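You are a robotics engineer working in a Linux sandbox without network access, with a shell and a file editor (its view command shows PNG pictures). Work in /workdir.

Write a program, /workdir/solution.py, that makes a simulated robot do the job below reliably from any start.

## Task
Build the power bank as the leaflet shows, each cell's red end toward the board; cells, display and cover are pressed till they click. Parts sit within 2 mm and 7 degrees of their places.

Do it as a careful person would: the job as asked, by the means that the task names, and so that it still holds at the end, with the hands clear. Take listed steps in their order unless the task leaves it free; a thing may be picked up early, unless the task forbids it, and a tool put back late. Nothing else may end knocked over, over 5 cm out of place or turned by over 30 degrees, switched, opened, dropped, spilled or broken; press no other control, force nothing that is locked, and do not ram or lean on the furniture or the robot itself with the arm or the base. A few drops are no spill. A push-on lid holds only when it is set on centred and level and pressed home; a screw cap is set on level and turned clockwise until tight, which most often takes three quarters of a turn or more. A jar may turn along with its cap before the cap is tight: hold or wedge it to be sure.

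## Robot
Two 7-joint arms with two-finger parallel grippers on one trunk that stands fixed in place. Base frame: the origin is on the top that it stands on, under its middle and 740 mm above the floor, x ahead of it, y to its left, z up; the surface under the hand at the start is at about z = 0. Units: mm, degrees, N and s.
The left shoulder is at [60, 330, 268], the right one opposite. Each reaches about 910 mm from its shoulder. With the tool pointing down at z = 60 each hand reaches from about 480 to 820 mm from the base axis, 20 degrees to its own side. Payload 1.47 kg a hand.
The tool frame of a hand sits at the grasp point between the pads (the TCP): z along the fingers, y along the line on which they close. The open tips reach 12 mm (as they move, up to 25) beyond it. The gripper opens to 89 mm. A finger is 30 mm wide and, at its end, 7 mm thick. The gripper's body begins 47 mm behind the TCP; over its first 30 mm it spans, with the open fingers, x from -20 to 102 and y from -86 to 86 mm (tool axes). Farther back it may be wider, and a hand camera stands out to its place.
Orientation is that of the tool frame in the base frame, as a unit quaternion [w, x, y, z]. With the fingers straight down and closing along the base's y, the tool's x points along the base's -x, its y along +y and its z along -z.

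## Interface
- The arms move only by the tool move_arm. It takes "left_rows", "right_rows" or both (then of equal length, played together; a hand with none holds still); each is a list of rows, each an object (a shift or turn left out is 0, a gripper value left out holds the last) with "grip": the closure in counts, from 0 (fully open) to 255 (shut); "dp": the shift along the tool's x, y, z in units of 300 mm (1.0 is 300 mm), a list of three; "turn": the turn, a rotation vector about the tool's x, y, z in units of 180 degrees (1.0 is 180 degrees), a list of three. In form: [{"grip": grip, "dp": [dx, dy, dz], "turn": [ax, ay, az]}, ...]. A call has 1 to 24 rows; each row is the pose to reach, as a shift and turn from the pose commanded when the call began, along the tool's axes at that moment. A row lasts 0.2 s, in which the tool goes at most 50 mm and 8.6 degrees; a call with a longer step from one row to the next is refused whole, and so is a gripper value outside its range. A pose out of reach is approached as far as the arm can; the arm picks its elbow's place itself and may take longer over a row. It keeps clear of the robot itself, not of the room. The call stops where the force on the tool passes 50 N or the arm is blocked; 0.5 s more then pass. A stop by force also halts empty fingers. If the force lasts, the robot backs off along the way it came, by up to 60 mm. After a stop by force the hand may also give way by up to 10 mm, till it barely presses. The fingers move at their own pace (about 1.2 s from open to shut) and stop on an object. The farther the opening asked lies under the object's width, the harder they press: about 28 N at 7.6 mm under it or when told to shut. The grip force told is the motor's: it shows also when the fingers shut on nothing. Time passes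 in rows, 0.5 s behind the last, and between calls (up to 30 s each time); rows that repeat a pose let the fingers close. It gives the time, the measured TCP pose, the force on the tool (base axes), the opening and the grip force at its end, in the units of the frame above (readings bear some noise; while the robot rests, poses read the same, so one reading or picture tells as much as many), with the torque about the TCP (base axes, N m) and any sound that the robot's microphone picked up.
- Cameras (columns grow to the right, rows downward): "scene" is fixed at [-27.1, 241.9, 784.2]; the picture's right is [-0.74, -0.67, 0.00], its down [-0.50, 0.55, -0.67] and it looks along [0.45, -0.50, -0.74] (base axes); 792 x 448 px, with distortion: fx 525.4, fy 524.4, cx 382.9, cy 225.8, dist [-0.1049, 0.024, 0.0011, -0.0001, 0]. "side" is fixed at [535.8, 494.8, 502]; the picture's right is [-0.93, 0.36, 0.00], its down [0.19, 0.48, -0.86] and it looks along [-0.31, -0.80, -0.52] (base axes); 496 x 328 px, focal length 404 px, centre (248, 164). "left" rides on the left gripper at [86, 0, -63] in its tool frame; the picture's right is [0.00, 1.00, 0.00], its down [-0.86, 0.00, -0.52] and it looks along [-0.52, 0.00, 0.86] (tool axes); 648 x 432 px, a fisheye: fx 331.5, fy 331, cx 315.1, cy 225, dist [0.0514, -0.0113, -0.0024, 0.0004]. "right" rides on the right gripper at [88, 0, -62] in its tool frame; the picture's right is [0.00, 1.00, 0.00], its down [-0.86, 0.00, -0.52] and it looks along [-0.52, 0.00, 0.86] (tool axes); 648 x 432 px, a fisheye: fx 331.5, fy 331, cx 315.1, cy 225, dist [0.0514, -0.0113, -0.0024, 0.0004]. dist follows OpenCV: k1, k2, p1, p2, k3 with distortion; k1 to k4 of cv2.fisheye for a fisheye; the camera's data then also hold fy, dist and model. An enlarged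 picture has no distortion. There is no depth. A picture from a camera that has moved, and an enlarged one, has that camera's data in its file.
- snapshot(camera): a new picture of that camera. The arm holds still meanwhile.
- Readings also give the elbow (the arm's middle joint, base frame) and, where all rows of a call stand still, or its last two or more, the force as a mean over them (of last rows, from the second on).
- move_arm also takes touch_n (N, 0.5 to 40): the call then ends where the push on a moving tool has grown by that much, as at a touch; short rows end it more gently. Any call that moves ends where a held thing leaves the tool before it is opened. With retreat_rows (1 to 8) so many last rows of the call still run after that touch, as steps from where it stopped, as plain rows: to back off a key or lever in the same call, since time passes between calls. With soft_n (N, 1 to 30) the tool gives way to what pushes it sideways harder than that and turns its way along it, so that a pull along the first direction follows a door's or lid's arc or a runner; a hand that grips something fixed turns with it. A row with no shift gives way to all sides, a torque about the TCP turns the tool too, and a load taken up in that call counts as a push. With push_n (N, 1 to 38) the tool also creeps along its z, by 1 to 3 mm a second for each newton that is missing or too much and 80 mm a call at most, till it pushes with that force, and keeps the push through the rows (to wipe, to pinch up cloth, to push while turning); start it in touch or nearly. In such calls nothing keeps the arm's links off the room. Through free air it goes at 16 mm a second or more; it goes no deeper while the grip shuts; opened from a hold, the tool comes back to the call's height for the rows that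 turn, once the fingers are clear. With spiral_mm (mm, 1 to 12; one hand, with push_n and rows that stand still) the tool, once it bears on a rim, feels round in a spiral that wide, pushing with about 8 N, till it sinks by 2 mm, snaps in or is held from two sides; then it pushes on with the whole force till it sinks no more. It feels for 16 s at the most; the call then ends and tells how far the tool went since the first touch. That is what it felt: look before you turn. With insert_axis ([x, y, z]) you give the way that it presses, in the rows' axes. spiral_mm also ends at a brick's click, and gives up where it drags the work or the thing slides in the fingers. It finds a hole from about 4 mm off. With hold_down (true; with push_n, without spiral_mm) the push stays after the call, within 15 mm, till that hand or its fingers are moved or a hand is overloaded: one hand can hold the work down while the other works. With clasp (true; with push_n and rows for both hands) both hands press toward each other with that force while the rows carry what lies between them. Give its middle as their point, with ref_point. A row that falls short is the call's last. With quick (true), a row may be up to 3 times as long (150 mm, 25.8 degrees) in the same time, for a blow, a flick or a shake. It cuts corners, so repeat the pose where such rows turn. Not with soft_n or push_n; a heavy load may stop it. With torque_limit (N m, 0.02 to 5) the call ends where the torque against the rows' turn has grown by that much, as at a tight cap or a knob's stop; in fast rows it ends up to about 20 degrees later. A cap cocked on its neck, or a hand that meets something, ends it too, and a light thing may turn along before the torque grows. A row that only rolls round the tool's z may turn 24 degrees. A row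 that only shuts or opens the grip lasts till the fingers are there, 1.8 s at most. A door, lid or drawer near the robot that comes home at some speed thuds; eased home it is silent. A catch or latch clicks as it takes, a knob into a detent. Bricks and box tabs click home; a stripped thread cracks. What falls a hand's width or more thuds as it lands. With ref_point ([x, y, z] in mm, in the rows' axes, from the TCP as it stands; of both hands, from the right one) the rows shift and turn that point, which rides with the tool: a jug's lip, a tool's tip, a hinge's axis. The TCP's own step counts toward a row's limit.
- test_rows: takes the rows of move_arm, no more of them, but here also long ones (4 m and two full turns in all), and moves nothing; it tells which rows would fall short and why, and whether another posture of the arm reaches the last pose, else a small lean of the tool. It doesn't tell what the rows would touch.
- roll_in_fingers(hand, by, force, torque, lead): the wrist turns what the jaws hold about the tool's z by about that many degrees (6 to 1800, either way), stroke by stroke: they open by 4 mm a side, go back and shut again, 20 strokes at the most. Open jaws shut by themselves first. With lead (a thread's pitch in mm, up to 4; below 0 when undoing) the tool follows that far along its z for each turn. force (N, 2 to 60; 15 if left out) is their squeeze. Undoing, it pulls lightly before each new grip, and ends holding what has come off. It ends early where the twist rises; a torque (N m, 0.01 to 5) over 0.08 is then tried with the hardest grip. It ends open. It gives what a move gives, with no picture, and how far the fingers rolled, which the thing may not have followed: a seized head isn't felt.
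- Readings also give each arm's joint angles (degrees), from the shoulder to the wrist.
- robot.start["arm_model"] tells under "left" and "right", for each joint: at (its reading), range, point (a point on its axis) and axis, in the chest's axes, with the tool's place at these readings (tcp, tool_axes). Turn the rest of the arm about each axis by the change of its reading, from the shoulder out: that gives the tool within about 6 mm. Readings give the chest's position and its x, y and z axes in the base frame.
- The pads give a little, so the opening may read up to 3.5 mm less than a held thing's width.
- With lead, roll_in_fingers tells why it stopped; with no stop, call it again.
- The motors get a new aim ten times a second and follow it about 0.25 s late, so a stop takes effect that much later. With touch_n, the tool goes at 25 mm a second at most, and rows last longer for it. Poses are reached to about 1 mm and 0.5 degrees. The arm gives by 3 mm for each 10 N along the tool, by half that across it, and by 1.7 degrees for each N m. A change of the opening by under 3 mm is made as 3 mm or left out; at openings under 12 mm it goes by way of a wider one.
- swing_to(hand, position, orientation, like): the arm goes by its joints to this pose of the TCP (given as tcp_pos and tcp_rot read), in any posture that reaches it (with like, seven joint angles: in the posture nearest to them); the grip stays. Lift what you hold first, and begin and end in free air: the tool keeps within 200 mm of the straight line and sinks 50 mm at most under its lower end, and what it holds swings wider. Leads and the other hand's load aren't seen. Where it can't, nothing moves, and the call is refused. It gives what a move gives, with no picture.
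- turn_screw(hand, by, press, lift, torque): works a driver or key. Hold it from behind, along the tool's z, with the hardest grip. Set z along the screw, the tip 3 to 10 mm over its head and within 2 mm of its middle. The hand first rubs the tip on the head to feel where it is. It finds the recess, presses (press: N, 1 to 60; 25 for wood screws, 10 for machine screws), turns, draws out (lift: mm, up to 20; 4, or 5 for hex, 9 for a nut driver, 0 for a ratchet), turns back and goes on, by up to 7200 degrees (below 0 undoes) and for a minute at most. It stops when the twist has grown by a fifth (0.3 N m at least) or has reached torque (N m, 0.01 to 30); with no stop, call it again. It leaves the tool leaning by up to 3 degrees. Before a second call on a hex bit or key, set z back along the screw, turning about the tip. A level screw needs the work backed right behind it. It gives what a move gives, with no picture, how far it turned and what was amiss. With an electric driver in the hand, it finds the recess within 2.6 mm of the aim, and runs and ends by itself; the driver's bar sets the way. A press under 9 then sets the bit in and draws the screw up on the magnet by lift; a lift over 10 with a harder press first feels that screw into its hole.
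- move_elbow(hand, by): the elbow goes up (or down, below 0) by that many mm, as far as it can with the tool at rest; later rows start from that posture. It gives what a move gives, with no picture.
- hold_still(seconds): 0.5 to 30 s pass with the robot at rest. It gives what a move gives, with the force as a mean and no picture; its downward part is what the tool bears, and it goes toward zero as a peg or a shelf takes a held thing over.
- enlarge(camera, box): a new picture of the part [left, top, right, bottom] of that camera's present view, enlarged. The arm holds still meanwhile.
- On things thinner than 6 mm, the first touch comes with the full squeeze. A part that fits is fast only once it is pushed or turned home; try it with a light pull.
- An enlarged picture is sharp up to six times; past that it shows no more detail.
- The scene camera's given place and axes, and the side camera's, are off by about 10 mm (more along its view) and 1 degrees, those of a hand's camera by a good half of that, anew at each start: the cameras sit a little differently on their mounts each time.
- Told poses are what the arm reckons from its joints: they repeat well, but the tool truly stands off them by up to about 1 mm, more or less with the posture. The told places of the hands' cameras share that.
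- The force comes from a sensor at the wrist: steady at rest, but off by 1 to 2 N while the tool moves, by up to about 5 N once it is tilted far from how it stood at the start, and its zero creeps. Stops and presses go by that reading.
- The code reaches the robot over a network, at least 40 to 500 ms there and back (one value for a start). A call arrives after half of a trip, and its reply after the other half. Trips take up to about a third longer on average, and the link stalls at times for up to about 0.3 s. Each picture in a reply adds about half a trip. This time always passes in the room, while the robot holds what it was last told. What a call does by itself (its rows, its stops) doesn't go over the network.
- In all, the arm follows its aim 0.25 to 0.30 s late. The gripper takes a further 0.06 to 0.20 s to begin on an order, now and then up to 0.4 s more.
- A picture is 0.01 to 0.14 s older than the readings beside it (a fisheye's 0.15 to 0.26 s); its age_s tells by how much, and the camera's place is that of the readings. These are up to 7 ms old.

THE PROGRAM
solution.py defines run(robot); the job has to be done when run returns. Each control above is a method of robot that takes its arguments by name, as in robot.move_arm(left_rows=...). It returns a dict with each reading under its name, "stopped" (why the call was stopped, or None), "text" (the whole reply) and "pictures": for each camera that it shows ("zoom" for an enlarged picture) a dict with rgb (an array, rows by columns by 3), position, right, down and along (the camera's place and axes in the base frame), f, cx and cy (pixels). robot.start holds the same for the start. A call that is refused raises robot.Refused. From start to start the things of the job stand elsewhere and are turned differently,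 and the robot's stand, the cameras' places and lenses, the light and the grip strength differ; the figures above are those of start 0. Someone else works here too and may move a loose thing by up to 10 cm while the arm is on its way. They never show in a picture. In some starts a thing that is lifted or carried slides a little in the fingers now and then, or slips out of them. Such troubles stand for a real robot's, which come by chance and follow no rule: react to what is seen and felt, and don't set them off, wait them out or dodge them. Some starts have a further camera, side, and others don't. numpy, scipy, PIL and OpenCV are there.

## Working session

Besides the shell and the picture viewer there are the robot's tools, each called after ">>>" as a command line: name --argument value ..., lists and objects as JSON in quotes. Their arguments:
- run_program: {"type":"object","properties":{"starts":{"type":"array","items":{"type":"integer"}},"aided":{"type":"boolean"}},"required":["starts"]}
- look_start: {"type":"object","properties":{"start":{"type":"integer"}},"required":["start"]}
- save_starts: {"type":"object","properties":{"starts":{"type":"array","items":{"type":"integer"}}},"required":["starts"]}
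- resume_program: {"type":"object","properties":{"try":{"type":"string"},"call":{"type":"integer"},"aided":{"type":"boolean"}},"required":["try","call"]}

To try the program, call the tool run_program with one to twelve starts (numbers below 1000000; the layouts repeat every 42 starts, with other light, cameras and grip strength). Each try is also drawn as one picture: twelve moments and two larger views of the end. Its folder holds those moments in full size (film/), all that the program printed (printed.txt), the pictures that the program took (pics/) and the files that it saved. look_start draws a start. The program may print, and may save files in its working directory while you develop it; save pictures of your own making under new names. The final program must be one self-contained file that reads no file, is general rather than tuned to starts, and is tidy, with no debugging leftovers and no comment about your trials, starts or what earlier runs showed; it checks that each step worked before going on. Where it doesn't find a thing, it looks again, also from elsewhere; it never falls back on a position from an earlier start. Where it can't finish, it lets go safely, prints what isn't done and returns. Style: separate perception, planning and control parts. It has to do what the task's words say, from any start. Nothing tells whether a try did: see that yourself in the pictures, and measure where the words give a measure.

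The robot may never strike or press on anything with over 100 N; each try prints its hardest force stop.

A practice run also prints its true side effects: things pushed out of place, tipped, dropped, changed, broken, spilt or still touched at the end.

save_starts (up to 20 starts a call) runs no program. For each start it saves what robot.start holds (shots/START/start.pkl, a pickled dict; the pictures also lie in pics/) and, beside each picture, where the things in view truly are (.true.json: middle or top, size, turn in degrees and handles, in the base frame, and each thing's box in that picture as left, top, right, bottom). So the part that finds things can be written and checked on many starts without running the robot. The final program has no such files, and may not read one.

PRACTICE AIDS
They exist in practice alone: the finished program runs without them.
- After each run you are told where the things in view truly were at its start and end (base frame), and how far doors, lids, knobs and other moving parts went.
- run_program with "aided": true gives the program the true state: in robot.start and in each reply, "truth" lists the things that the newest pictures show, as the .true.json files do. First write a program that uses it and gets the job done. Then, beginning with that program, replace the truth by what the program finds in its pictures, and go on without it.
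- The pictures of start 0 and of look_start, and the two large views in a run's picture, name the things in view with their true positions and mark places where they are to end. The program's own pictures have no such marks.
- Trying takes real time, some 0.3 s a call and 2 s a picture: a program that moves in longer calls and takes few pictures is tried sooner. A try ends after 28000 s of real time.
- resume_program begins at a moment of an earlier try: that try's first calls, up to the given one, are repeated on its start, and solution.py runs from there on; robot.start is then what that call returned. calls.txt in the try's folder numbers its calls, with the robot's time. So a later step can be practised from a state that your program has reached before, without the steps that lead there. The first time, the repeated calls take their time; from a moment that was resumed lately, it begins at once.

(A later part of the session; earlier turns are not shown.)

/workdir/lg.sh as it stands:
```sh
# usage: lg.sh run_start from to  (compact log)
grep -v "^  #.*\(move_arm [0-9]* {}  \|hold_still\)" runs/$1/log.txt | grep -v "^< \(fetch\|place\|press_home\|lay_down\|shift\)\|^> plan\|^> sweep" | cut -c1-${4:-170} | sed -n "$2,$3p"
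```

>>> run_program --starts '[5,6,9,13,14,16]'

```text
start 5: the program ran to its end; ended at 452 s after 292 calls; force stops 0; side effects: none; picture: runs/027_start5/film.png
truly, at the start (base frame, mm): power bank case middle [436.0, -197.0, 10.0], turned -19.0 degrees; charger board middle [387.0, 81.0, 14.0], turned -99.0 degrees; purple cell middle [470.0, -44.0, 12.0], turned 156.0 degrees; purple cell middle [149.0, -394.0, 9.0], turned -45.0 degrees; purple cell middle [236.0, -289.0, 9.0], turned -68.0 degrees; purple cell middle [437.0, -393.0, 11.0], turned 52.0 degrees; charge display middle [460.0, 69.0, 14.0], turned -99.0 degrees; power bank cover middle [229.0, -149.0, 7.0], turned -96.0 degrees; small parts mat middle [420.0, 76.0, 5.0], turned -99.0 degrees; scrap tray middle [399.0, 213.0, 11.0], turned -90.0 degrees; cell mat middle [433.0, -334.0, 4.0], turned -99.0 degrees; black work mat middle [417.0, -133.0, 2.0], turned -88.0 degrees; power bank leaflet middle [652.0, -143.0, 133.0], turned -90.0 degrees; phone cover middle [369.0, 398.0, 29.0], turned -90.0 degrees; orange phone leaflet middle [633.0, 398.0, 133.0], turned -90.0 degrees
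truly, at the end (base frame, mm): power bank case middle [437.0, -195.0, 9.0], turned -20.0 degrees; charger board middle [370.0, -171.0, 14.0], turned -20.0 degrees; purple cell middle [414.0, -199.0, 14.0], turned -19.0 degrees; purple cell middle [488.0, -202.0, 14.0], turned -20.0 degrees; purple cell middle [421.0, -178.0, 14.0], turned -19.0 degrees; purple cell middle [481.0, -223.0, 14.0], turned -19.0 degrees; charge display middle [374.0, -173.0, 19.0], turned -20.0 degrees; power bank cover middle [437.0, -195.0, 20.0], turned -19.0 degrees; black work mat middle [417.0, -133.0, 2.0], turned -88.0 degrees; small parts mat middle [420.0, 76.0, 5.0], turned -99.0 degrees; scrap tray middle [399.0, 213.0, 11.0], turned -90.0 degrees; power bank leaflet middle [652.0, -143.0, 133.0], turned -90.0 degrees; cell mat middle [433.0, -334.0, 4.0], turned -99.0 degrees; phone cover middle [369.0, 398.0, 29.0], turned -90.0 degrees; blue battery middle [429.0, 590.0, 14.0], turned -90.0 degrees; green parts mat middle [389.0, 590.0, 5.0], turned -90.0 degrees
The power bank is built.
calls 292 pictures 76 cpu 32

start 6: the program ran to its end; ended at 608 s after 487 calls; force stops 0; side effects: none; picture: runs/027_start6/film.png
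truly, at the start (base frame, mm): power bank case middle [268.0, -147.0, 8.0], turned 1.0 degrees; charger board middle [296.0, 87.0, 14.0], turned -98.0 degrees; purple cell middle [234.0, -251.0, 9.0], turned -149.0 degrees; purple cell middle [382.0, -443.0, 9.0], turned 32.0 degrees; purple cell middle [552.0, -369.0, 9.0], turned -24.0 degrees; purple cell middle [238.0, -54.0, 9.0], turned -177.0 degrees; charge display middle [369.0, 77.0, 14.0], turned -98.0 degrees; power bank cover middle [408.0, -132.0, 10.0], turned -81.0 degrees; power bank leaflet middle [631.0, -62.0, 133.0], turned -86.0 degrees; cell mat middle [399.0, -323.0, 4.0], turned -90.0 degrees; black work mat middle [413.0, -152.0, 2.0], turned -90.0 degrees; small parts mat middle [330.0, 82.0, 5.0], turned -98.0 degrees; scrap tray middle [399.0, 213.0, 11.0], turned -90.0 degrees; orange phone leaflet middle [633.0, 398.0, 133.0], turned -90.0 degrees
truly, at the end (base frame, mm): power bank case middle [272.0, -145.0, 8.0], turned 2.0 degrees; charger board middle [200.0, -148.0, 11.0], turned 2.0 degrees; purple cell middle [251.0, -157.0, 12.0], turned 2.0 degrees; purple cell middle [322.0, -155.0, 14.0], turned 2.0 degrees; purple cell middle [321.0, -132.0, 14.0], turned 2.0 degrees; purple cell middle [250.0, -135.0, 12.0], turned 3.0 degrees; charge display middle [205.0, -147.0, 16.0], turned 2.0 degrees; power bank cover middle [271.0, -145.0, 19.0], turned 3.0 degrees; black work mat middle [414.0, -152.0, 2.0], turned -90.0 degrees; small parts mat middle [330.0, 82.0, 5.0], turned -98.0 degrees; power bank leaflet middle [631.0, -62.0, 133.0], turned -86.0 degrees; scrap tray middle [399.0, 213.0, 11.0], turned -90.0 degrees; cell mat middle [399.0, -323.0, 4.0], turned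 -90.0 degrees; phone cover middle [369.0, 398.0, 29.0], turned -90.0 degrees; blue battery middle [429.0, 590.0, 14.0], turned -90.0 degrees; green parts mat middle [389.0, 590.0, 5.0], turned -90.0 degrees
board: there is no clear way
board: there is no clear way
board: the case is not seen where it was
board: the board lies askew
board: the board does not go down into its seat
board: the board lies askew
cell: stopped in row 5 (right hand): the arm was blocked (forearm on something outside); the commanded pose is now the measured one
cell: the cell lies askew
The power bank is built.
calls 487 pictures 134 cpu 51

start 9: the program ran to its end; ended at 449 s after 333 calls; force stops 0; side effects: none; picture: runs/027_start9/film.png
truly, at the start (base frame, mm): power bank case middle [262.0, -138.0, 10.0], turned -90.0 degrees; charger board middle [285.0, 35.0, 14.0], turned -84.0 degrees; purple cell middle [165.0, -72.0, 9.0], turned 159.0 degrees; purple cell middle [265.0, -421.0, 9.0], turned -166.0 degrees; purple cell middle [71.0, -202.0, 9.0], turned -46.0 degrees; purple cell middle [159.0, -157.0, 9.0], turned 130.0 degrees; charge display middle [359.0, 43.0, 14.0], turned -84.0 degrees; power bank cover middle [377.0, -137.0, 10.0], turned 104.0 degrees; power bank leaflet middle [542.0, -93.0, 133.0], turned -90.0 degrees; cell mat middle [299.0, -323.0, 4.0], turned -90.0 degrees; small parts mat middle [319.0, 39.0, 5.0], turned -84.0 degrees; black work mat middle [304.0, -138.0, 2.0], turned -90.0 degrees; scrap tray middle [299.0, 213.0, 11.0], turned -90.0 degrees
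truly, at the end (base frame, mm): power bank case middle [264.0, -136.0, 9.0], turned -90.0 degrees; charger board middle [264.0, -64.0, 14.0], turned -91.0 degrees; purple cell middle [253.0, -115.0, 14.0], turned -91.0 degrees; purple cell middle [253.0, -186.0, 14.0], turned -90.0 degrees; purple cell middle [275.0, -186.0, 14.0], turned -89.0 degrees; purple cell middle [275.0, -115.0, 14.0], turned -90.0 degrees; charge display middle [264.0, -69.0, 19.0], turned -90.0 degrees; power bank cover middle [264.0, -136.0, 20.0], turned -90.0 degrees; small parts mat middle [319.0, 39.0, 5.0], turned -84.0 degrees; black work mat middle [304.0, -138.0, 2.0], turned -90.0 degrees; power bank leaflet middle [542.0, -93.0, 133.0], turned -90.0 degrees; scrap tray middle [299.0, 213.0, 11.0], turned -90.0 degrees; cell mat middle [299.0, -323.0, 4.0], turned -90.0 degrees; orange phone leaflet middle [533.0, 398.0, 133.0], turned -90.0 degrees; phone cover middle [269.0, 398.0, 29.0], turned -90.0 degrees
cell: the fingers shut at 10 mm, not on the cell
cell: there is no clear way
cell: stopped in row 2 (right hand): the arm was blocked (upper arm on something outside); the commanded pose is now the measured one
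cell: stopped in row 2 (right hand): the arm was blocked (upper arm on something outside); the commanded pose is now the measured one
cell: stopped in row 2 (right hand): the arm was blocked (upper arm on something outside); the commanded pose is now the measured one
cell: stopped in row 2 (right hand): the arm was blocked (upper arm on something outside); the commanded pose is now the measured one
cell: stopped in row 2 (right hand): the arm was blocked (upper arm on something outside); the commanded pose is now the measured one
cell: stopped in row 3 (right hand): the arm was blocked (upper arm on something outside); the commanded pose is now the measured one
cell: stopped in row 3 (right hand): the arm was blocked (upper arm on something outside); the commanded pose is now the measured one
cell: stopped in row 3 (right hand): the arm was blocked (upper arm on something outside); the commanded pose is now the measured one
cell: the cell lies askew
The power bank is built.
calls 333 pictures 86 cpu 53

start 13: the program ran to its end; ended at 499 s after 321 calls; force stops 0; side effects: none; picture: runs/027_start13/film.png
truly, at the start (base frame, mm): power bank case middle [366.0, -131.0, 10.0], turned -89.0 degrees; charger board middle [398.0, 56.0, 14.0], turned -77.0 degrees; purple cell middle [535.0, -292.0, 9.0], turned -92.0 degrees; purple cell middle [293.0, -198.0, 11.0], turned -163.0 degrees; purple cell middle [238.0, -115.0, 9.0], turned 133.0 degrees; purple cell middle [402.0, -452.0, 9.0], turned 23.0 degrees; charge display middle [470.0, 73.0, 14.0], turned -77.0 degrees; power bank cover middle [458.0, -129.0, 10.0], turned -89.0 degrees; power bank leaflet middle [645.0, -175.0, 133.0], turned -93.0 degrees; small parts mat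 middle [431.0, 64.0, 5.0], turned -77.0 degrees; cell mat middle [399.0, -323.0, 4.0], turned -90.0 degrees; black work mat middle [408.0, -130.0, 2.0], turned -89.0 degrees; scrap tray middle [399.0, 213.0, 11.0], turned -90.0 degrees; orange phone leaflet middle [633.0, 398.0, 133.0], turned -90.0 degrees
truly, at the end (base frame, mm): power bank case middle [368.0, -129.0, 9.0], turned -89.0 degrees; charger board middle [366.0, -58.0, 14.0], turned -89.0 degrees; purple cell middle [357.0, -179.0, 14.0], turned -89.0 degrees; purple cell middle [356.0, -108.0, 14.0], turned -89.0 degrees; purple cell middle [378.0, -108.0, 14.0], turned -89.0 degrees; purple cell middle [380.0, -179.0, 14.0], turned -88.0 degrees; charge display middle [366.0, -62.0, 19.0], turned -88.0 degrees; power bank cover middle [368.0, -129.0, 20.0], turned -89.0 degrees; black work mat middle [409.0, -130.0, 2.0], turned -89.0 degrees; small parts mat middle [431.0, 64.0, 5.0], turned -77.0 degrees; scrap tray middle [399.0, 213.0, 11.0], turned -90.0 degrees; cell mat middle [399.0, -323.0, 4.0], turned -90.0 degrees; power bank leaflet middle [645.0, -175.0, 133.0], turned -93.0 degrees; phone cover middle [369.0, 398.0, 29.0], turned -90.0 degrees; green parts mat middle [389.0, 590.0, 5.0], turned -90.0 degrees; orange phone leaflet middle [633.0, 398.0, 133.0], turned -90.0 degrees
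cell: the cell slipped out of the fingers
The power bank is built.
calls 321 pictures 84 cpu 35

start 14: the program ran to its end; ended at 293 s after 409 calls; force stops 0; side effects: none; picture: runs/027_start14/film.png
truly, at the start (base frame, mm): power bank case middle [220.0, -90.0, 7.0], turned 67.0 degrees; charger board middle [400.0, 90.0, 14.0], turned -103.0 degrees; purple cell middle [392.0, -336.0, 12.0], turned -95.0 degrees; purple cell middle [308.0, -421.0, 9.0], turned 18.0 degrees; purple cell middle [184.0, -316.0, 9.0], turned 147.0 degrees; purple cell middle [306.0, -317.0, 12.0], turned 0.0 degrees; charge display middle [472.0, 73.0, 14.0], turned -103.0 degrees; power bank cover middle [482.0, -128.0, 10.0], turned -94.0 degrees; black work mat middle [401.0, -125.0, 2.0], turned -93.0 degrees; power bank leaflet middle [636.0, -176.0, 133.0], turned -92.0 degrees; small parts mat middle [433.0, 82.0, 5.0], turned -103.0 degrees; cell mat middle [390.0, -316.0, 4.0], turned -96.0 degrees; scrap tray middle [399.0, 213.0, 11.0], turned -90.0 degrees
truly, at the end (base frame, mm): power bank case middle [221.0, -91.0, 7.0], turned 68.0 degrees; charger board middle [193.0, -157.0, 11.0], turned 68.0 degrees; purple cell middle [392.0, -336.0, 12.0], turned -95.0 degrees; purple cell middle [308.0, -421.0, 9.0], turned 18.0 degrees; purple cell middle [184.0, -316.0, 9.0], turned 147.0 degrees; purple cell middle [306.0, -317.0, 12.0], turned 0.0 degrees; charge display middle [333.0, -63.0, 7.0], turned -167.0 degrees; power bank cover middle [482.0, -128.0, 10.0], turned -94.0 degrees; black work mat middle [401.0, -125.0, 2.0], turned -93.0 degrees; small parts mat middle [433.0, 82.0, 5.0], turned -103.0 degrees; scrap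 tray middle [399.0, 213.0, 11.0], turned -90.0 degrees; cell mat middle [390.0, -316.0, 4.0], turned -96.0 degrees; power bank leaflet middle [636.0, -176.0, 133.0], turned -92.0 degrees; phone cover middle [369.0, 398.0, 29.0], turned -90.0 degrees; blue battery middle [429.0, 590.0, 14.0], turned -90.0 degrees; green parts mat middle [389.0, 590.0, 5.0], turned -90.0 degrees
display: the display slipped out of the fingers
Traceback (most recent call last):
  File "solution.py", line 2076, in run
    try: _run(Spy(robot))
         ~~~~^^^^^^^^^^^^
  File "solution.py", line 2008, in run
    done = builder.build()
  File "solution.py", line 1774, in build
    if self.advance(*self.step):
       ~~~~~~~~~~~~^^^^^^^^^^^^
  File "solution.py", line 1798, in advance
    for thing in scout.find([CASE] if self.pilot.held else scout.SHAPES):
                 ~~~~~~~~~~^^^^^^^^^^^^^^^^^^^^^^^^^^^^^^^^^^^^^^^^^^^^^
  File "solution.py", line 1708, in find
    self.sweep(shapes, thorough, tiles * thorough)
    ~~~~~~~~~~^^^^^^^^^^^^^^^^^^^^^^^^^^^^^^^^^^^^
  File "solution.py", line 2062, in g
    r = f(s, *a, **k); log('<', name, '%.1fs' % (time.process_time() - t), show(s, a, r)); return r
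  File "solution.py", line 1696, in sweep
    self.scan(TintMap(self.hand.zoom([spot], 105)), small, anywhere)
    ~~~~~~~~~^^^^^^^^^^^^^^^^^^^^^^^^^^^^^^^^^^^^^^^^^^^^^^^^^^^^^^^
  File "solution.py", line 1678, in scan
    fit = fit_lying(close, self.looks(shape), guess, 8, 12 * 30 / max(30, shape.high[0]))
  File "solution.py", line 687, in fit_lying
    sunk = -apply(fit.pose, shape.outline())[:, 2].min()
            ~~~~~^^^^^^^^^^^^^^^^^^^^^^^^^^^
  File "solution.py", line 54, in apply
    return np.asarray(points, float) @ p[:3, :3].T + p[:3, 3]
                                       ~^^^^^^^^
TypeError: 'NoneType' object is not subscriptable

calls 409 pictures 295 cpu 62

start 16: the program ran to its end; ended at 602 s after 357 calls; force stops 0; side effects: none; picture: runs/027_start16/film.png
truly, at the start (base frame, mm): power bank case middle [155.0, -72.0, 9.0], turned -15.0 degrees; charger board middle [263.0, 80.0, 14.0], turned -93.0 degrees; purple cell middle [116.0, -207.0, 9.0], turned 78.0 degrees; purple cell middle [264.0, -452.0, 9.0], turned 157.0 degrees; purple cell middle [249.0, -357.0, 12.0], turned -179.0 degrees; purple cell middle [278.0, -259.0, 12.0], turned 107.0 degrees; charge display middle [337.0, 76.0, 14.0], turned -93.0 degrees; power bank cover middle [346.0, -146.0, 10.0], turned 87.0 degrees; cell mat middle [259.0, -319.0, 4.0], turned -91.0 degrees; power bank leaflet middle [517.0, -179.0, 133.0], turned -96.0 degrees; black work mat middle [266.0, -134.0, 2.0], turned -91.0 degrees; small parts mat middle [297.0, 78.0, 5.0], turned -93.0 degrees; scrap tray middle [299.0, 213.0, 11.0], turned -90.0 degrees
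truly, at the end (base frame, mm): power bank case middle [179.0, 14.0, 8.0], turned -75.0 degrees; charger board middle [161.0, 83.0, 11.0], turned -75.0 degrees; purple cell middle [162.0, 31.0, 13.0], turned -75.0 degrees; purple cell middle [202.0, -32.0, 14.0], turned -75.0 degrees; purple cell middle [181.0, -37.0, 14.0], turned -76.0 degrees; purple cell middle [184.0, 37.0, 13.0], turned -75.0 degrees; charge display middle [162.0, 79.0, 16.0], turned -76.0 degrees; power bank cover middle [178.0, 14.0, 19.0], turned -75.0 degrees; black work mat middle [266.0, -133.0, 2.0], turned -91.0 degrees; small parts mat middle [297.0, 78.0, 5.0], turned -93.0 degrees; power bank leaflet middle [517.0, -179.0, 133.0], turned -96.0 degrees; scrap tray middle [299.0, 213.0, 11.0], turned -90.0 degrees; cell mat middle [259.0, -319.0, 4.0], turned -91.0 degrees; orange phone leaflet middle [533.0, 398.0, 133.0], turned -90.0 degrees; phone cover middle [269.0, 398.0, 29.0], turned -90.0 degrees; blue battery middle [329.0, 590.0, 14.0], turned -90.0 degrees
board: the board lies askew
cell: there is no clear way
cell: there is no clear way
cell: there is no clear way
cell: there is no clear way
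cell: there is no clear way
The power bank is built.
calls 357 pictures 94 cpu 38
```

```bash
cd /workdir; grep -n "!!" runs/027_start6/log.txt | cut -c1-150; sh lg.sh 027_start6 1 150 190
```

```text
33:!! board: there is no clear way
45:!! board: there is no clear way
157:!! board: the case is not seen where it was
201:!! board: the board lies askew
287:!! board: the board does not go down into its seat
336:!! board: the board lies askew
440:!! cell: stopped in row 5 (right hand): the arm was blocked (forearm on something outside); the commanded pose is now the measured one
604:!! cell: the cell lies askew
769:!! The power bank is built.
  snapshot p2 (300.0 -90.0 299.9 | -180.0 0.4 45.0)
  fit p3 scan case span 8 q 0.80 n 648 (272.1 -150.6 -0.3 | -0.0 -0.8 1.1) d [-1.9 -0.4 -1.8 -0.  -0.8  0.6]
  fit p3 scan case span 8 q 0.97 n 648 (272.1 -150.6 -0.5 | 0.1 -1.8 1.5) d [-1.9 -0.5 -2.   0.2 -1.8  1. ]
< sweep 1.5s leaflet 0.00 None
  fit p4 calibrate case span 16 q 0.97 n 630 (264.4 -143.4 1.2 | -0.5 -1.2 1.7) d [-8.4  6.3 -1.5 -0.7  0.7  0.2]
  #19 swing_to 0 {}  [334.9 -49.9 100. ] w 88.8 F [ 0.   0.  -0.3]   [ 19  -3  26 143   2  39  -2] [ 31.  -3.  15. 143.   1.  39.  -1.]
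  fit p5 calibrate case span 16 q 0.97 n 739 (264.3 -145.0 -1.5 | -0.5 -1.2 1.4) d [-0.2 -1.6 -2.6  0.  -0.  -0.2]
  fit p6 calibrate case span 16 q 0.97 n 739 (265.1 -149.2 -1.5 | -0.4 -1.9 1.5) d [ 0.6 -4.2 -0.1  0.1 -0.7  0. ]
  #31 swing_to 0 {}  [335.5 -50.1 100.1] w 88.8 F [ 0.   0.1 -0.1]   [ 45  -2   0 143   0  39   0] [ 31.  -3.  15. 143.   1.  39.  -1.]
!! board: there is no clear way
  fit p7 calibrate case span 16 q 0.97 n 739 (264.4 -144.9 -1.8 | -0.5 -1.2 1.5) d [-0.6  4.3 -0.2 -0.1  0.7  0. ]
  fit p8 calibrate case span 16 q 0.91 n 643 (263.1 -146.2 0.8 | -0.5 -1.3 1.8) d [-1.3 -1.3  2.5 -0.  -0.1  0.3]
  #42 swing_to 0 {}  [334.6 -49.6  99.5] w 88.8 F [ 0.   0.2 -0.5]   [ 45  -2   1 143   0  39   0] [ 31.  -3.  15. 143.   1.  39.  -1.]
!! board: there is no clear way
  fit p9 calibrate case span 16 q 0.97 n 618 (264.0 -143.5 1.0 | -0.6 -1.1 1.7) d [ 1.   2.7  0.3 -0.   0.2 -0.1]
  fit p10 calibrate case span 16 q 0.97 n 739 (264.0 -145.0 -1.8 | -0.5 -1.2 1.4) d [-0.1 -1.5 -2.8  0.  -0.1 -0.2]
  fit p11 calibrate case span 16 q 0.97 n 698 (265.3 -149.5 -1.8 | -0.5 -1.8 1.5) d [ 1.1 -4.5 -0.1  0.  -0.6  0. ]
  #57 swing_to 0 {}  [335.  -50.  100.1] w 88.8 F [ 0.   0.  -0.2]   [ 36  -3   9 143   0  39  -1] [ 31.  -3.  15. 143.   1.  39.  -1.]
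  fit p12 calibrate case span 16 q 0.96 n 645 (269.6 -151.4 0.1 | 0.5 -2.1 1.6) d [ 4.3 -2.1  1.8  1.  -0.2  0.1]
  #62 swing_to 0 {}  [335.4 -50.7  99.8] w 88.8 F [ 0.2  0.2 -0.1]   [ -6  -4  51 143   5  39  -4] [ -5.  -4.  50. 143.   5.  39.  -4.]
  fit p13 calibrate case span 16 q 0.97 n 723 (272.8 -146.2 -1.6 | 0.7 -1.7 1.3) d [ 3.2  5.1 -1.9  0.2  0.3 -0.2]
  fit p14 calibrate case span 16 q 0.76 n 490 (276.9 -146.4 -2.8 | -3.8 -1.2 1.8) d [ 4.1 -0.3 -1.3 -4.4  0.5  0.5]
  fit p15 calibrate case span 16 q 0.97 n 739 (269.6 -142.5 -1.6 | 0.2 -1.1 1.4) d [-3.1  3.8  0.1 -0.4  0.6  0. ]
calibrated 6 [-3.33, -3.47, -2.44, -0.57, -0.27, 0.07] (268.3 -146.6 1.0 | 0.0 -1.5 1.3) residual 0.67
  snapshot p16 (300.9 -89.9 300.0 | 179.9 0.4 44.9)
  fit p17 scan cover span 8 q 1.00 n 358 (408.9 -131.3 3.2 | 0.0 -0.0 -80.5) d [ 1.2  2.   1.7  0.  -0.   2. ]
  fit p18 scan cell span 8 q 0.88 n 171 (238.4 -53.4 8.0 | -0.0 0.0 -176.6) d [-1.4  1.4 -2.5 -0.   0.   3.4]
  fit p18 scan cell span 8 q 0.99 n 171 (239.1 -53.3 9.6 | -0.0 0.8 -176.6) d [-2.1  1.3 -0.9 -0.   0.8  3.4]
  fit p19 scan cell span 8 q 1.00 n 207 (234.3 -251.0 7.9 | -0.0 0.0 -149.1) d [ 2.5  3.3 -2.6 -0.   0.   7. ]
  fit p20 scan cell span 8 q 0.80 n 207 (552.9 -368.4 9.2 | -0.0 -0.0 -24.2) d [-0.1 -2.9 -1.3  0.  -0.   1.9]
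  fit p20 scan cell span 8 q 0.81 n 207 (553.5 -369.5 8.2 | -0.0 -0.3 -24.1) d [ 0.9 -3.6 -2.3  0.  -0.3  2.1]
  fit p21 scan cell span 8 q 0.72 n 171 (383.1 -442.0 8.7 | 0.0 -0.0 31.5) d [-0.4 -4.9 -1.8 -0.  -0.  -0.5]
  fit p21 scan cell span 8 q 0.73 n 171 (383.1 -440.9 9.7 | -0.0 -0.6 32.2) d [ 0.2 -3.8 -0.8 -0.  -0.6  0.2]
  fit p21 scan cell span 12 q 0.72 n 171 (383.1 -442.0 8.7 | 0.0 -0.0 31.5) d [-0.4 -4.9 -1.8 -0.  -0.  -0.5]
  fit p21 scan cell span 12 q 0.73 n 171 (383.1 -440.9 9.7 | -0.0 -0.6 32.2) d [ 0.2 -3.8 -0.8 -0.  -0.6  0.2]
  fit p22 scan board span 8 q 1.00 n 203 (296.9 86.6 10.0 | -0.0 0.0 -97.4) d [ 0.4  3.8  3.  -0.   0.  12.7]
  fit p23 scan display span 8 q 0.29 n 163 (535.1 -349.5 5.4 | 0.0 -0.0 96.9) d [-5.6 -2.1 -1.6  0.  -0.   6. ]
  fit p23 scan display span 8 q 0.28 n 173 (534.4 -348.4 6.5 | 1.0 -0.5 96.0) d [-4.6 -1.3 -0.5  1.1 -0.4  5.2]
  fit p23 scan display span 12 q 0.29 n 163 (535.1 -349.5 5.4 | 0.0 -0.0 96.9) d [-5.6 -2.1 -1.6  0.  -0.   6. ]
  fit p23 scan display span 12 q 0.28 n 173 (534.4 -348.4 6.5 | 1.0 -0.5 96.0) d [-4.6 -1.3 -0.5  1.1 -0.4  5.2]
  fit p24 scan display span 8 q 0.26 n 175 (260.1 -234.5 7.2 | 0.0 -0.0 41.9) d [ -6.4  -0.3   0.2   0.   -0.  -14.1]
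  fit p24 scan display span 8 q 0.29 n 173 (260.4 -234.5 7.4 | -0.7 -0.6 42.8) d [ -6.3  -0.5   0.4  -0.8  -0.6 -13.1]
  fit p24 scan display span 12 q 0.26 n 175 (260.1 -234.5 7.2 | 0.0 -0.0 41.9) d [ -6.4  -0.3   0.2   0.   -0.  -14.1]
  fit p24 scan display span 12 q 0.29 n 173 (260.4 -234.5 7.4 | -0.7 -0.6 42.8) d [ -6.3  -0.5   0.4  -0.8  -0.6 -13.1]
  fit p25 scan display span 8 q 0.14 n 212 (360.9 -435.5 6.7 | 0.0 -0.0 151.1) d [-0.3  2.3 -0.3  0.  -0.  16.6]
  fit p25 scan display span 8 q 0.15 n 207 (361.5 -436.5 5.4 | -1.3 0.4 150.9) d [-1.3  2.6 -1.6 -1.4  0.2 16.3]
  fit p25 scan display span 12 q 0.22 n 212 (361.6 -434.4 10.6 | 0.0 0.0 143.4) d [0.1 1.1 3.6 0.  0.  8.8]
  fit p25 scan display span 12 q 0.21 n 212 (361.5 -435.7 9.6 | 0.7 -0.0 143.2) d [-0.8  2.1  2.6  0.7  0.   8.6]
< sweep 3.7s leaflet 0.00 None
  snapshot p26 (367.8 -185.8 320.0 | 180.0 -45.3 24.9)
  fit p27 scan display span 8 q 0.97 n 212 (370.8 78.1 9.2 | -0.0 -0.0 -97.5) d [ 3.1  0.3  2.2  0.  -0.  12.5]
< sweep 1.1s leaflet 0.68 (629.8 -57.3 0.0 | 0.0 0.0 -85.7)
> fetch board
< plan 0.3s cost 6 open 47.0 swing False (297.3 89.9 39.0 | -180.0 -10.0 82.6)
  #91 move_arm 1 {} grip 120 [ 367.8 -185.9  320. ] w 47.2 F [-1.2  0.2  0.3]    
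  fit p28 refit board span 3 q 0.98 n 290 (296.2 87.5 9.3 | -0.0 0.0 -97.8) d [-0.7 -0.9 -0.7 -0.   0.  -0.3]
< plan 0.2s cost 6 open 47.0 swing False (296.6 90.8 38.3 | -180.0 -10.0 82.2)
  #98 move_arm 9 {'touch_n': 4.0}  [296.8  90.5  38.1] w 47.2 F [ 0.2  0.1 -0.2]   [ 22  21  35 134 -21  21  -9] 
  #99 move_arm 1 {} grip 178 [296.8  90.5  38.2] w 35.6 F [0.1 0.1 0.2]    
> place board
  fit p29 refit_held board span 0 q 1.00 n 290 (197.6 -147.6 27.8 | 0.7 -2.0 0.8) d [ 1.3  0.6 -0.9  0.8 -0.6 -0.2]
  fit p30 refit case span 3 q 0.86 n 297 (268.7 -146.6 1.1 | 0.0 -1.5 1.3) d [ 0.3  0.1  0.2  0.  -0.  -0. ]
  fit p30 refit case span 3 q 0.86 n 298 (268.7 -146.6 1.2 | 0.1 -1.5 1.3) d [ 0.3  0.1  0.2  0.1 -0.  -0. ]
  fit p31 refit_held board span 0 q 1.00 n 290 (195.0 -148.5 16.5 | -0.3 -1.8 1.4) d [-0.4 -0.4  0.2 -0.2 -0.2 -0. ]
  fit p32 refit case span 3 q 0.81 n 253 (269.2 -146.9 1.6 | 0.0 -2.8 1.2) d [ 2.  -0.3 -0.9 -0.  -1.3 -0.1]
  fit p32 refit case span 3 q 0.77 n 256 (269.7 -146.9 1.2 | -0.1 -3.1 1.1) d [ 2.5 -0.3 -1.3 -0.1 -1.6 -0.2]
  #111 move_arm 3 {'touch_n': 4.0}  [ 188.6 -149.    40.6] w 35.6 F [0.6 0.3 0.3]  stopped in row 3 (right hand): the force on the tool changed  
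  fit p33 refit_held board span 0 q 1.00 n 290 (194.1 -148.0 30.3 | -0.3 -2.7 1.4) d [ 0.2  0.2  0.1  0.1  0.2 -0. ]
  fit p34 refit case span 3 q 0.71 n 292 (269.2 -146.8 2.0 | 0.0 -2.9 1.2) d [ 3.4  0.1 -2.5 -0.  -0.1 -0.1]
  fit p34 refit case span 3 q 0.70 n 296 (269.9 -146.7 1.3 | -0.2 -3.3 1.0) d [ 4.   0.2 -3.2 -0.2 -0.5 -0.2]
  fit p34 refit case span 12 q 0.71 n 292 (269.2 -146.8 2.0 | 0.0 -2.9 1.2) d [ 3.4  0.1 -2.5 -0.  -0.1 -0.1]
  fit p34 refit case span 12 q 0.70 n 296 (269.9 -146.7 1.3 | -0.2 -3.3 1.0) d [ 4.   0.2 -3.2 -0.2 -0.5 -0.2]
  fit p35 refit_held board span 0 q 0.98 n 290 (194.3 -148.5 16.0 | 0.1 -3.1 0.9) d [ 0.1  0.2 -0.5  0.1 -0.2  0.1]
  fit p36 refit case span 3 q 0.40 n 253 (264.5 -146.0 5.3 | 0.0 -2.0 1.3) d [-1.6  0.9  0.8  0.   0.9  0.1]
  fit p36 refit case span 3 q 0.44 n 237 (264.3 -146.0 5.3 | 0.1 -1.7 1.3) d [-1.8  0.9  0.9  0.1  1.2  0.2]
  fit p36 refit case span 12 q 0.40 n 253 (264.5 -146.0 5.3 | 0.0 -2.0 1.3) d [-1.6  0.9  0.8  0.   0.9  0.1]
  fit p36 refit case span 12 q 0.44 n 237 (264.3 -146.0 5.3 | 0.1 -1.7 1.3) d [-1.8  0.9  0.9  0.1  1.2  0.2]
!! board: the case is not seen where it was
> review
  snapshot p37 (254.0 -147.3 108.8 | -179.9 -0.1 -177.9)
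< sweep 0.3s leaflet 0.68 (629.8 -57.3 0.0 | 0.0 0.0 -85.7)
< review 0.6s 
  snapshot p38 (301.0 -89.8 299.6 | 180.0 -0.1 44.9)
  fit p39 scan case span 8 q 0.96 n 648 (269.2 -147.4 0.6 | -0.0 -0.8 1.1) d [-2.8 -1.2 -0.9 -0.  -0.8  0.6]
< sweep 0.5s leaflet 0.68 (629.8 -57.3 0.0 | 0.0 0.0 -85.7)
> review
  fit p40 refit case span 3 q 0.96 n 564 (268.7 -147.1 1.3 | -0.1 -1.2 1.2) d [-0.5  0.2  0.7 -0.  -0.5  0.1]
< review 0.4s 
> place board
  fit p41 refit_held board span 0 q 1.00 n 290 (197.3 -148.4 29.4 | -0.2 -1.0 1.3) d [-0.1 -0.2  0.2 -0.1  0.2 -0.1]
  fit p42 refit case span 3 q 0.87 n 302 (268.4 -146.8 1.2 | -0.0 -1.5 1.3) d [-0.3  0.3 -0.1  0.1 -0.3  0.1]
  fit p42 refit case span 3 q 0.87 n 302 (268.5 -146.8 1.2 | 0.1 -1.5 1.3) d [-0.3  0.3 -0.1  0.1 -0.3  0.1]
  fit p43 refit_held board span 0 q 0.94 n 290 (196.3 -148.6 17.1 | 0.1 -5.1 1.4) d [ 0.5  0.4  0.3  0.1 -3.3  0.1]
  fit p43 refit_held board span 2 q 0.94 n 290 (196.4 -148.6 17.1 | 0.1 -5.2 1.4) d [ 0.5  0.4  0.3  0.1 -3.3  0.1]
  fit p44 refit case span 3 q 0.83 n 248 (268.7 -146.4 1.3 | 0.0 -1.7 1.3) d [ 1.6  0.4 -1.1  0.  -0.2 -0. ]
  fit p44 refit case span 3 q 0.83 n 248 (268.8 -146.4 1.2 | 0.0 -1.8 1.3) d [ 1.6  0.4 -1.2  0.  -0.3 -0. ]
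  #143 move_arm 3 {'touch_n': 4.0}  [ 191.5 -148.7   40.1] w 35.6 F [0.4 0.  0. ]  stopped in row 3 (right hand): the force on the tool changed  
  #144 move_arm 1 {} grip 139 [ 191.4 -148.6   40.1] w 40.0 F [ 0.5  0.2 -0.5]    
  fit p45 refit board span 3 q 0.51 n 290 (195.5 -148.1 9.4 | -0.0 0.0 1.1) d [ 0.3  0.1  1.9 -0.   0.  -0.2]
  fit p45 refit board span 3 q 0.81 n 290 (194.6 -148.1 10.7 | -0.3 1.9 0.8) d [-0.5  0.   3.2 -0.3  3.7 -0.5]
  fit p46 refit case span 3 q 0.96 n 572 (268.5 -146.5 1.3 | 0.0 -1.5 1.4) d [ 1.6 -0.1 -1.4  0.   0.2  0. ]
rests_on board [-1.2  0.2  3.3 -0.3  3.4 -0.5] False
!! board: the board lies askew
> review
  #149 move_arm 1 {} grip 0 [ 199.8 -147.9   83.6] w 88.4 F [ 0.3  0.3 -0.6]    
  fit p47 refit case span 3 q 0.85 n 491 (268.7 -146.7 1.1 | -0.0 -1.6 1.3) d [ 1.  -0.1 -1.3 -0.  -0.1 -0. ]
  fit p47 refit case span 3 q 0.91 n 492 (268.8 -146.8 0.6 | -0.2 -1.9 1.4) d [ 1.1 -0.3 -1.7 -0.3 -0.4  0.1]
  fit p48 refit board span 3 q 0.73 n 211 (193.8 -147.6 13.3 | 0.0 0.0 1.2) d [-0.8  0.5  2.6  0.   0.   0.4]
  fit p48 refit board span 3 q 1.00 n 211 (193.4 -147.5 12.1 | 1.0 12.8 1.5) d [-1.3  0.7  1.4  1.2 10.9  0.6]
< review 0.8s 
rests_on board [-2.3  0.7  4.5  1.2 14.7 -0. ] False
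> fetch board
< plan 0.7s cost 6 open 47.0 swing True (196.6 -147.9 41.2 | 178.9 -22.8 -178.3)
  #156 swing_to 0 {}  [335.3 -49.9 100. ] w 88.4 F [ 0.2  0.4 -0.2]   [ -5  -4  51 143   5  39  -4] [ -5.  -4.  50. 143.   5.  39.  -4.]
  #157 move_arm 1 {} grip 120 [335.  -50.3  99.6] w 47.2 F [ 0.3  0.3 -0.1]    
  fit p49 refit board span 3 q 0.77 n 244 (193.5 -148.4 11.7 | -0.0 0.0 1.2) d [ 0.  -0.9 -0.4 -0.   0.  -0.2]
  fit p49 refit board span 3 q 0.83 n 290 (193.1 -148.4 11.5 | -0.4 12.6 0.9) d [-0.2 -0.9 -0.6 -1.2 -0.2 -0.6]
  fit p50 refit case span 3 q 0.90 n 600 (268.4 -146.8 1.1 | -0.2 -1.5 1.3) d [ 0.7 -0.4 -2.   0.   0.4 -0.1]
  fit p50 refit case span 3 q 0.90 n 600 (268.5 -146.8 0.7 | -0.0 -1.5 1.3) d [ 0.9 -0.4 -2.3  0.2  0.4 -0.1]
< plan 0.2s cost 6 open 47.0 swing False (196.2 -148.2 40.6 | -179.6 -22.6 -179.2)
  #164 move_arm 9 {'touch_n': 4.0}  [ 195.5 -148.6   41.1] w 47.2 F [ 0.8  0.2 -0.5]   [  16  -11   27  163   26   48 -160] 
  #165 move_arm 1 {} grip 178 [ 195.6 -148.6   41.1] w 35.6 F [ 0.7  0.1 -0.3]    
> place board
  fit p51 refit_held board span 0 q 0.90 n 290 (197.4 -147.5 26.8 | 0.1 -2.0 2.0) d [ 1.3  0.8 -2.9  0.3 -0.8  0.4]
  fit p51 refit_held board span 2 q 0.90 n 290 (197.4 -147.5 26.8 | 0.1 -2.0 2.0) d [ 1.3  0.8 -2.9  0.3 -0.8  0.4]
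  fit p52 refit case span 3 q 0.85 n 306 (268.6 -146.6 1.2 | -0.1 -1.5 1.4) d [ 1.1  0.2 -1.3  0.1  0.   0.1]
  fit p52 refit case span 3 q 0.84 n 306 (268.7 -146.6 1.1 | 0.1 -1.5 1.4) d [ 1.1  0.3 -1.4  0.3  0.   0.1]
  fit p53 refit_held board span 0 q 0.93 n 290 (195.6 -148.5 15.7 | -0.5 -2.3 1.4) d [ 0.4 -0.1 -0.3 -0.2 -0.6 -0.2]
  fit p53 refit_held board span 2 q 0.93 n 290 (195.6 -148.5 15.7 | -0.5 -2.3 1.4) d [ 0.4 -0.1 -0.3 -0.2 -0.6 -0.2]
  fit p54 refit case span 3 q 0.84 n 272 (268.6 -146.7 1.3 | 0.0 -1.6 1.4) d [ 1.3 -0.  -1.1  0.1 -0.1 -0. ]
  fit p54 refit case span 3 q 0.84 n 272 (268.7 -146.6 1.2 | 0.1 -1.7 1.4) d [ 1.4 -0.  -1.2  0.2 -0.2 -0. ]
  #176 move_arm 4 {'touch_n': 4.0}  [ 189.7 -149.    43.2] w 35.6 F [0.7 0.1 0.1]  stopped in row 3 (right hand): the force on the tool changed  
  fit p55 refit_held board span 0 q 0.90 n 290 (195.0 -148.6 29.8 | 0.2 -1.0 1.5) d [-0.3  0.1 -0.1  0.1  0.5  0.1]
  fit p55 refit_held board span 2 q 0.90 n 290 (195.0 -148.6 29.8 | 0.2 -1.0 1.4) d [-0.3  0.1 -0.1  0.1  0.5  0.1]
  fit p56 refit case span 3 q 0.87 n 313 (268.7 -146.5 1.0 | 0.0 -1.5 1.4) d [ 1.7  0.2 -1.6  0.   0.1  0. ]
  fit p56 refit case span 3 q 0.87 n 313 (268.8 -146.5 0.9 | 0.1 -1.5 1.4) d [ 1.8  0.2 -1.7  0.1  0.1  0. ]
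  fit p57 refit_held board span 0 q 0.96 n 290 (195.3 -148.7 15.3 | -0.2 -1.9 1.4) d [ 0.2 -0.3  0.4 -0.2 -0.6 -0.1]
  fit p58 refit case span 3 q 0.84 n 276 (268.6 -146.6 1.4 | 0.1 -1.6 1.4) d [ 1.4 -0.1 -1.   0.  -0.1 -0. ]
  fit p58 refit case span 3 q 0.84 n 277 (268.6 -146.6 1.4 | 0.1 -1.7 1.4) d [ 1.4 -0.1 -1.   0.  -0.1 -0. ]
  #186 move_arm 4 {'touch_n': 4.0}  [ 189.5 -148.9   43.1] w 35.6 F [ 0.5  0.4 -0.2]  stopped in row 3 (right hand): the force on the tool changed  
  fit p59 refit_held board span 0 q 0.93 n 290 (195.2 -148.7 29.2 | 0.3 -0.8 1.5) d [-0.4  0.2 -0.1  0.3  0.7  0.1]
  fit p59 refit_held board span 2 q 0.93 n 290 (195.2 -148.7 29.1 | 0.3 -0.9 1.5) d [-0.4  0.2 -0.1  0.3  0.7  0.1]
  fit p60 refit case span 3 q 0.86 n 310 (268.5 -146.7 1.2 | 0.1 -1.5 1.4) d [ 1.3 -0.1 -1.4 -0.   0.1  0. ]
  fit p60 refit case span 3 q 0.86 n 311 (268.5 -146.7 1.2 | 0.1 -1.5 1.4) d [ 1.3 -0.1 -1.4 -0.   0.1  0. ]
  fit p61 refit_held board span 0 q 0.94 n 290 (195.9 -148.3 15.6 | 0.2 -1.8 1.3) d [-0.   0.2  0.  -0.3 -0.2 -0.1]
  fit p61 refit_held board span 2 q 0.94 n 290 (195.9 -148.3 15.7 | 0.2 -1.8 1.3) d [-0.   0.2  0.  -0.3 -0.2 -0.1]
  fit p62 refit case span 3 q 0.84 n 268 (268.5 -146.5 1.1 | 0.0 -1.6 1.4) d [ 1.3  0.3 -1.3 -0.  -0.1 -0. ]
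  fit p62 refit case span 3 q 0.84 n 268 (268.6 -146.5 1.1 | 0.0 -1.7 1.4) d [ 1.4  0.3 -1.3 -0.  -0.2 -0. ]
  #196 move_arm 3 {'touch_n': 4.0}  [ 189.4 -148.8   43.1] w 35.6 F [ 0.6  0.3 -0.5]  stopped in row 2 (right hand): the force on the tool changed  
> lay_down
```

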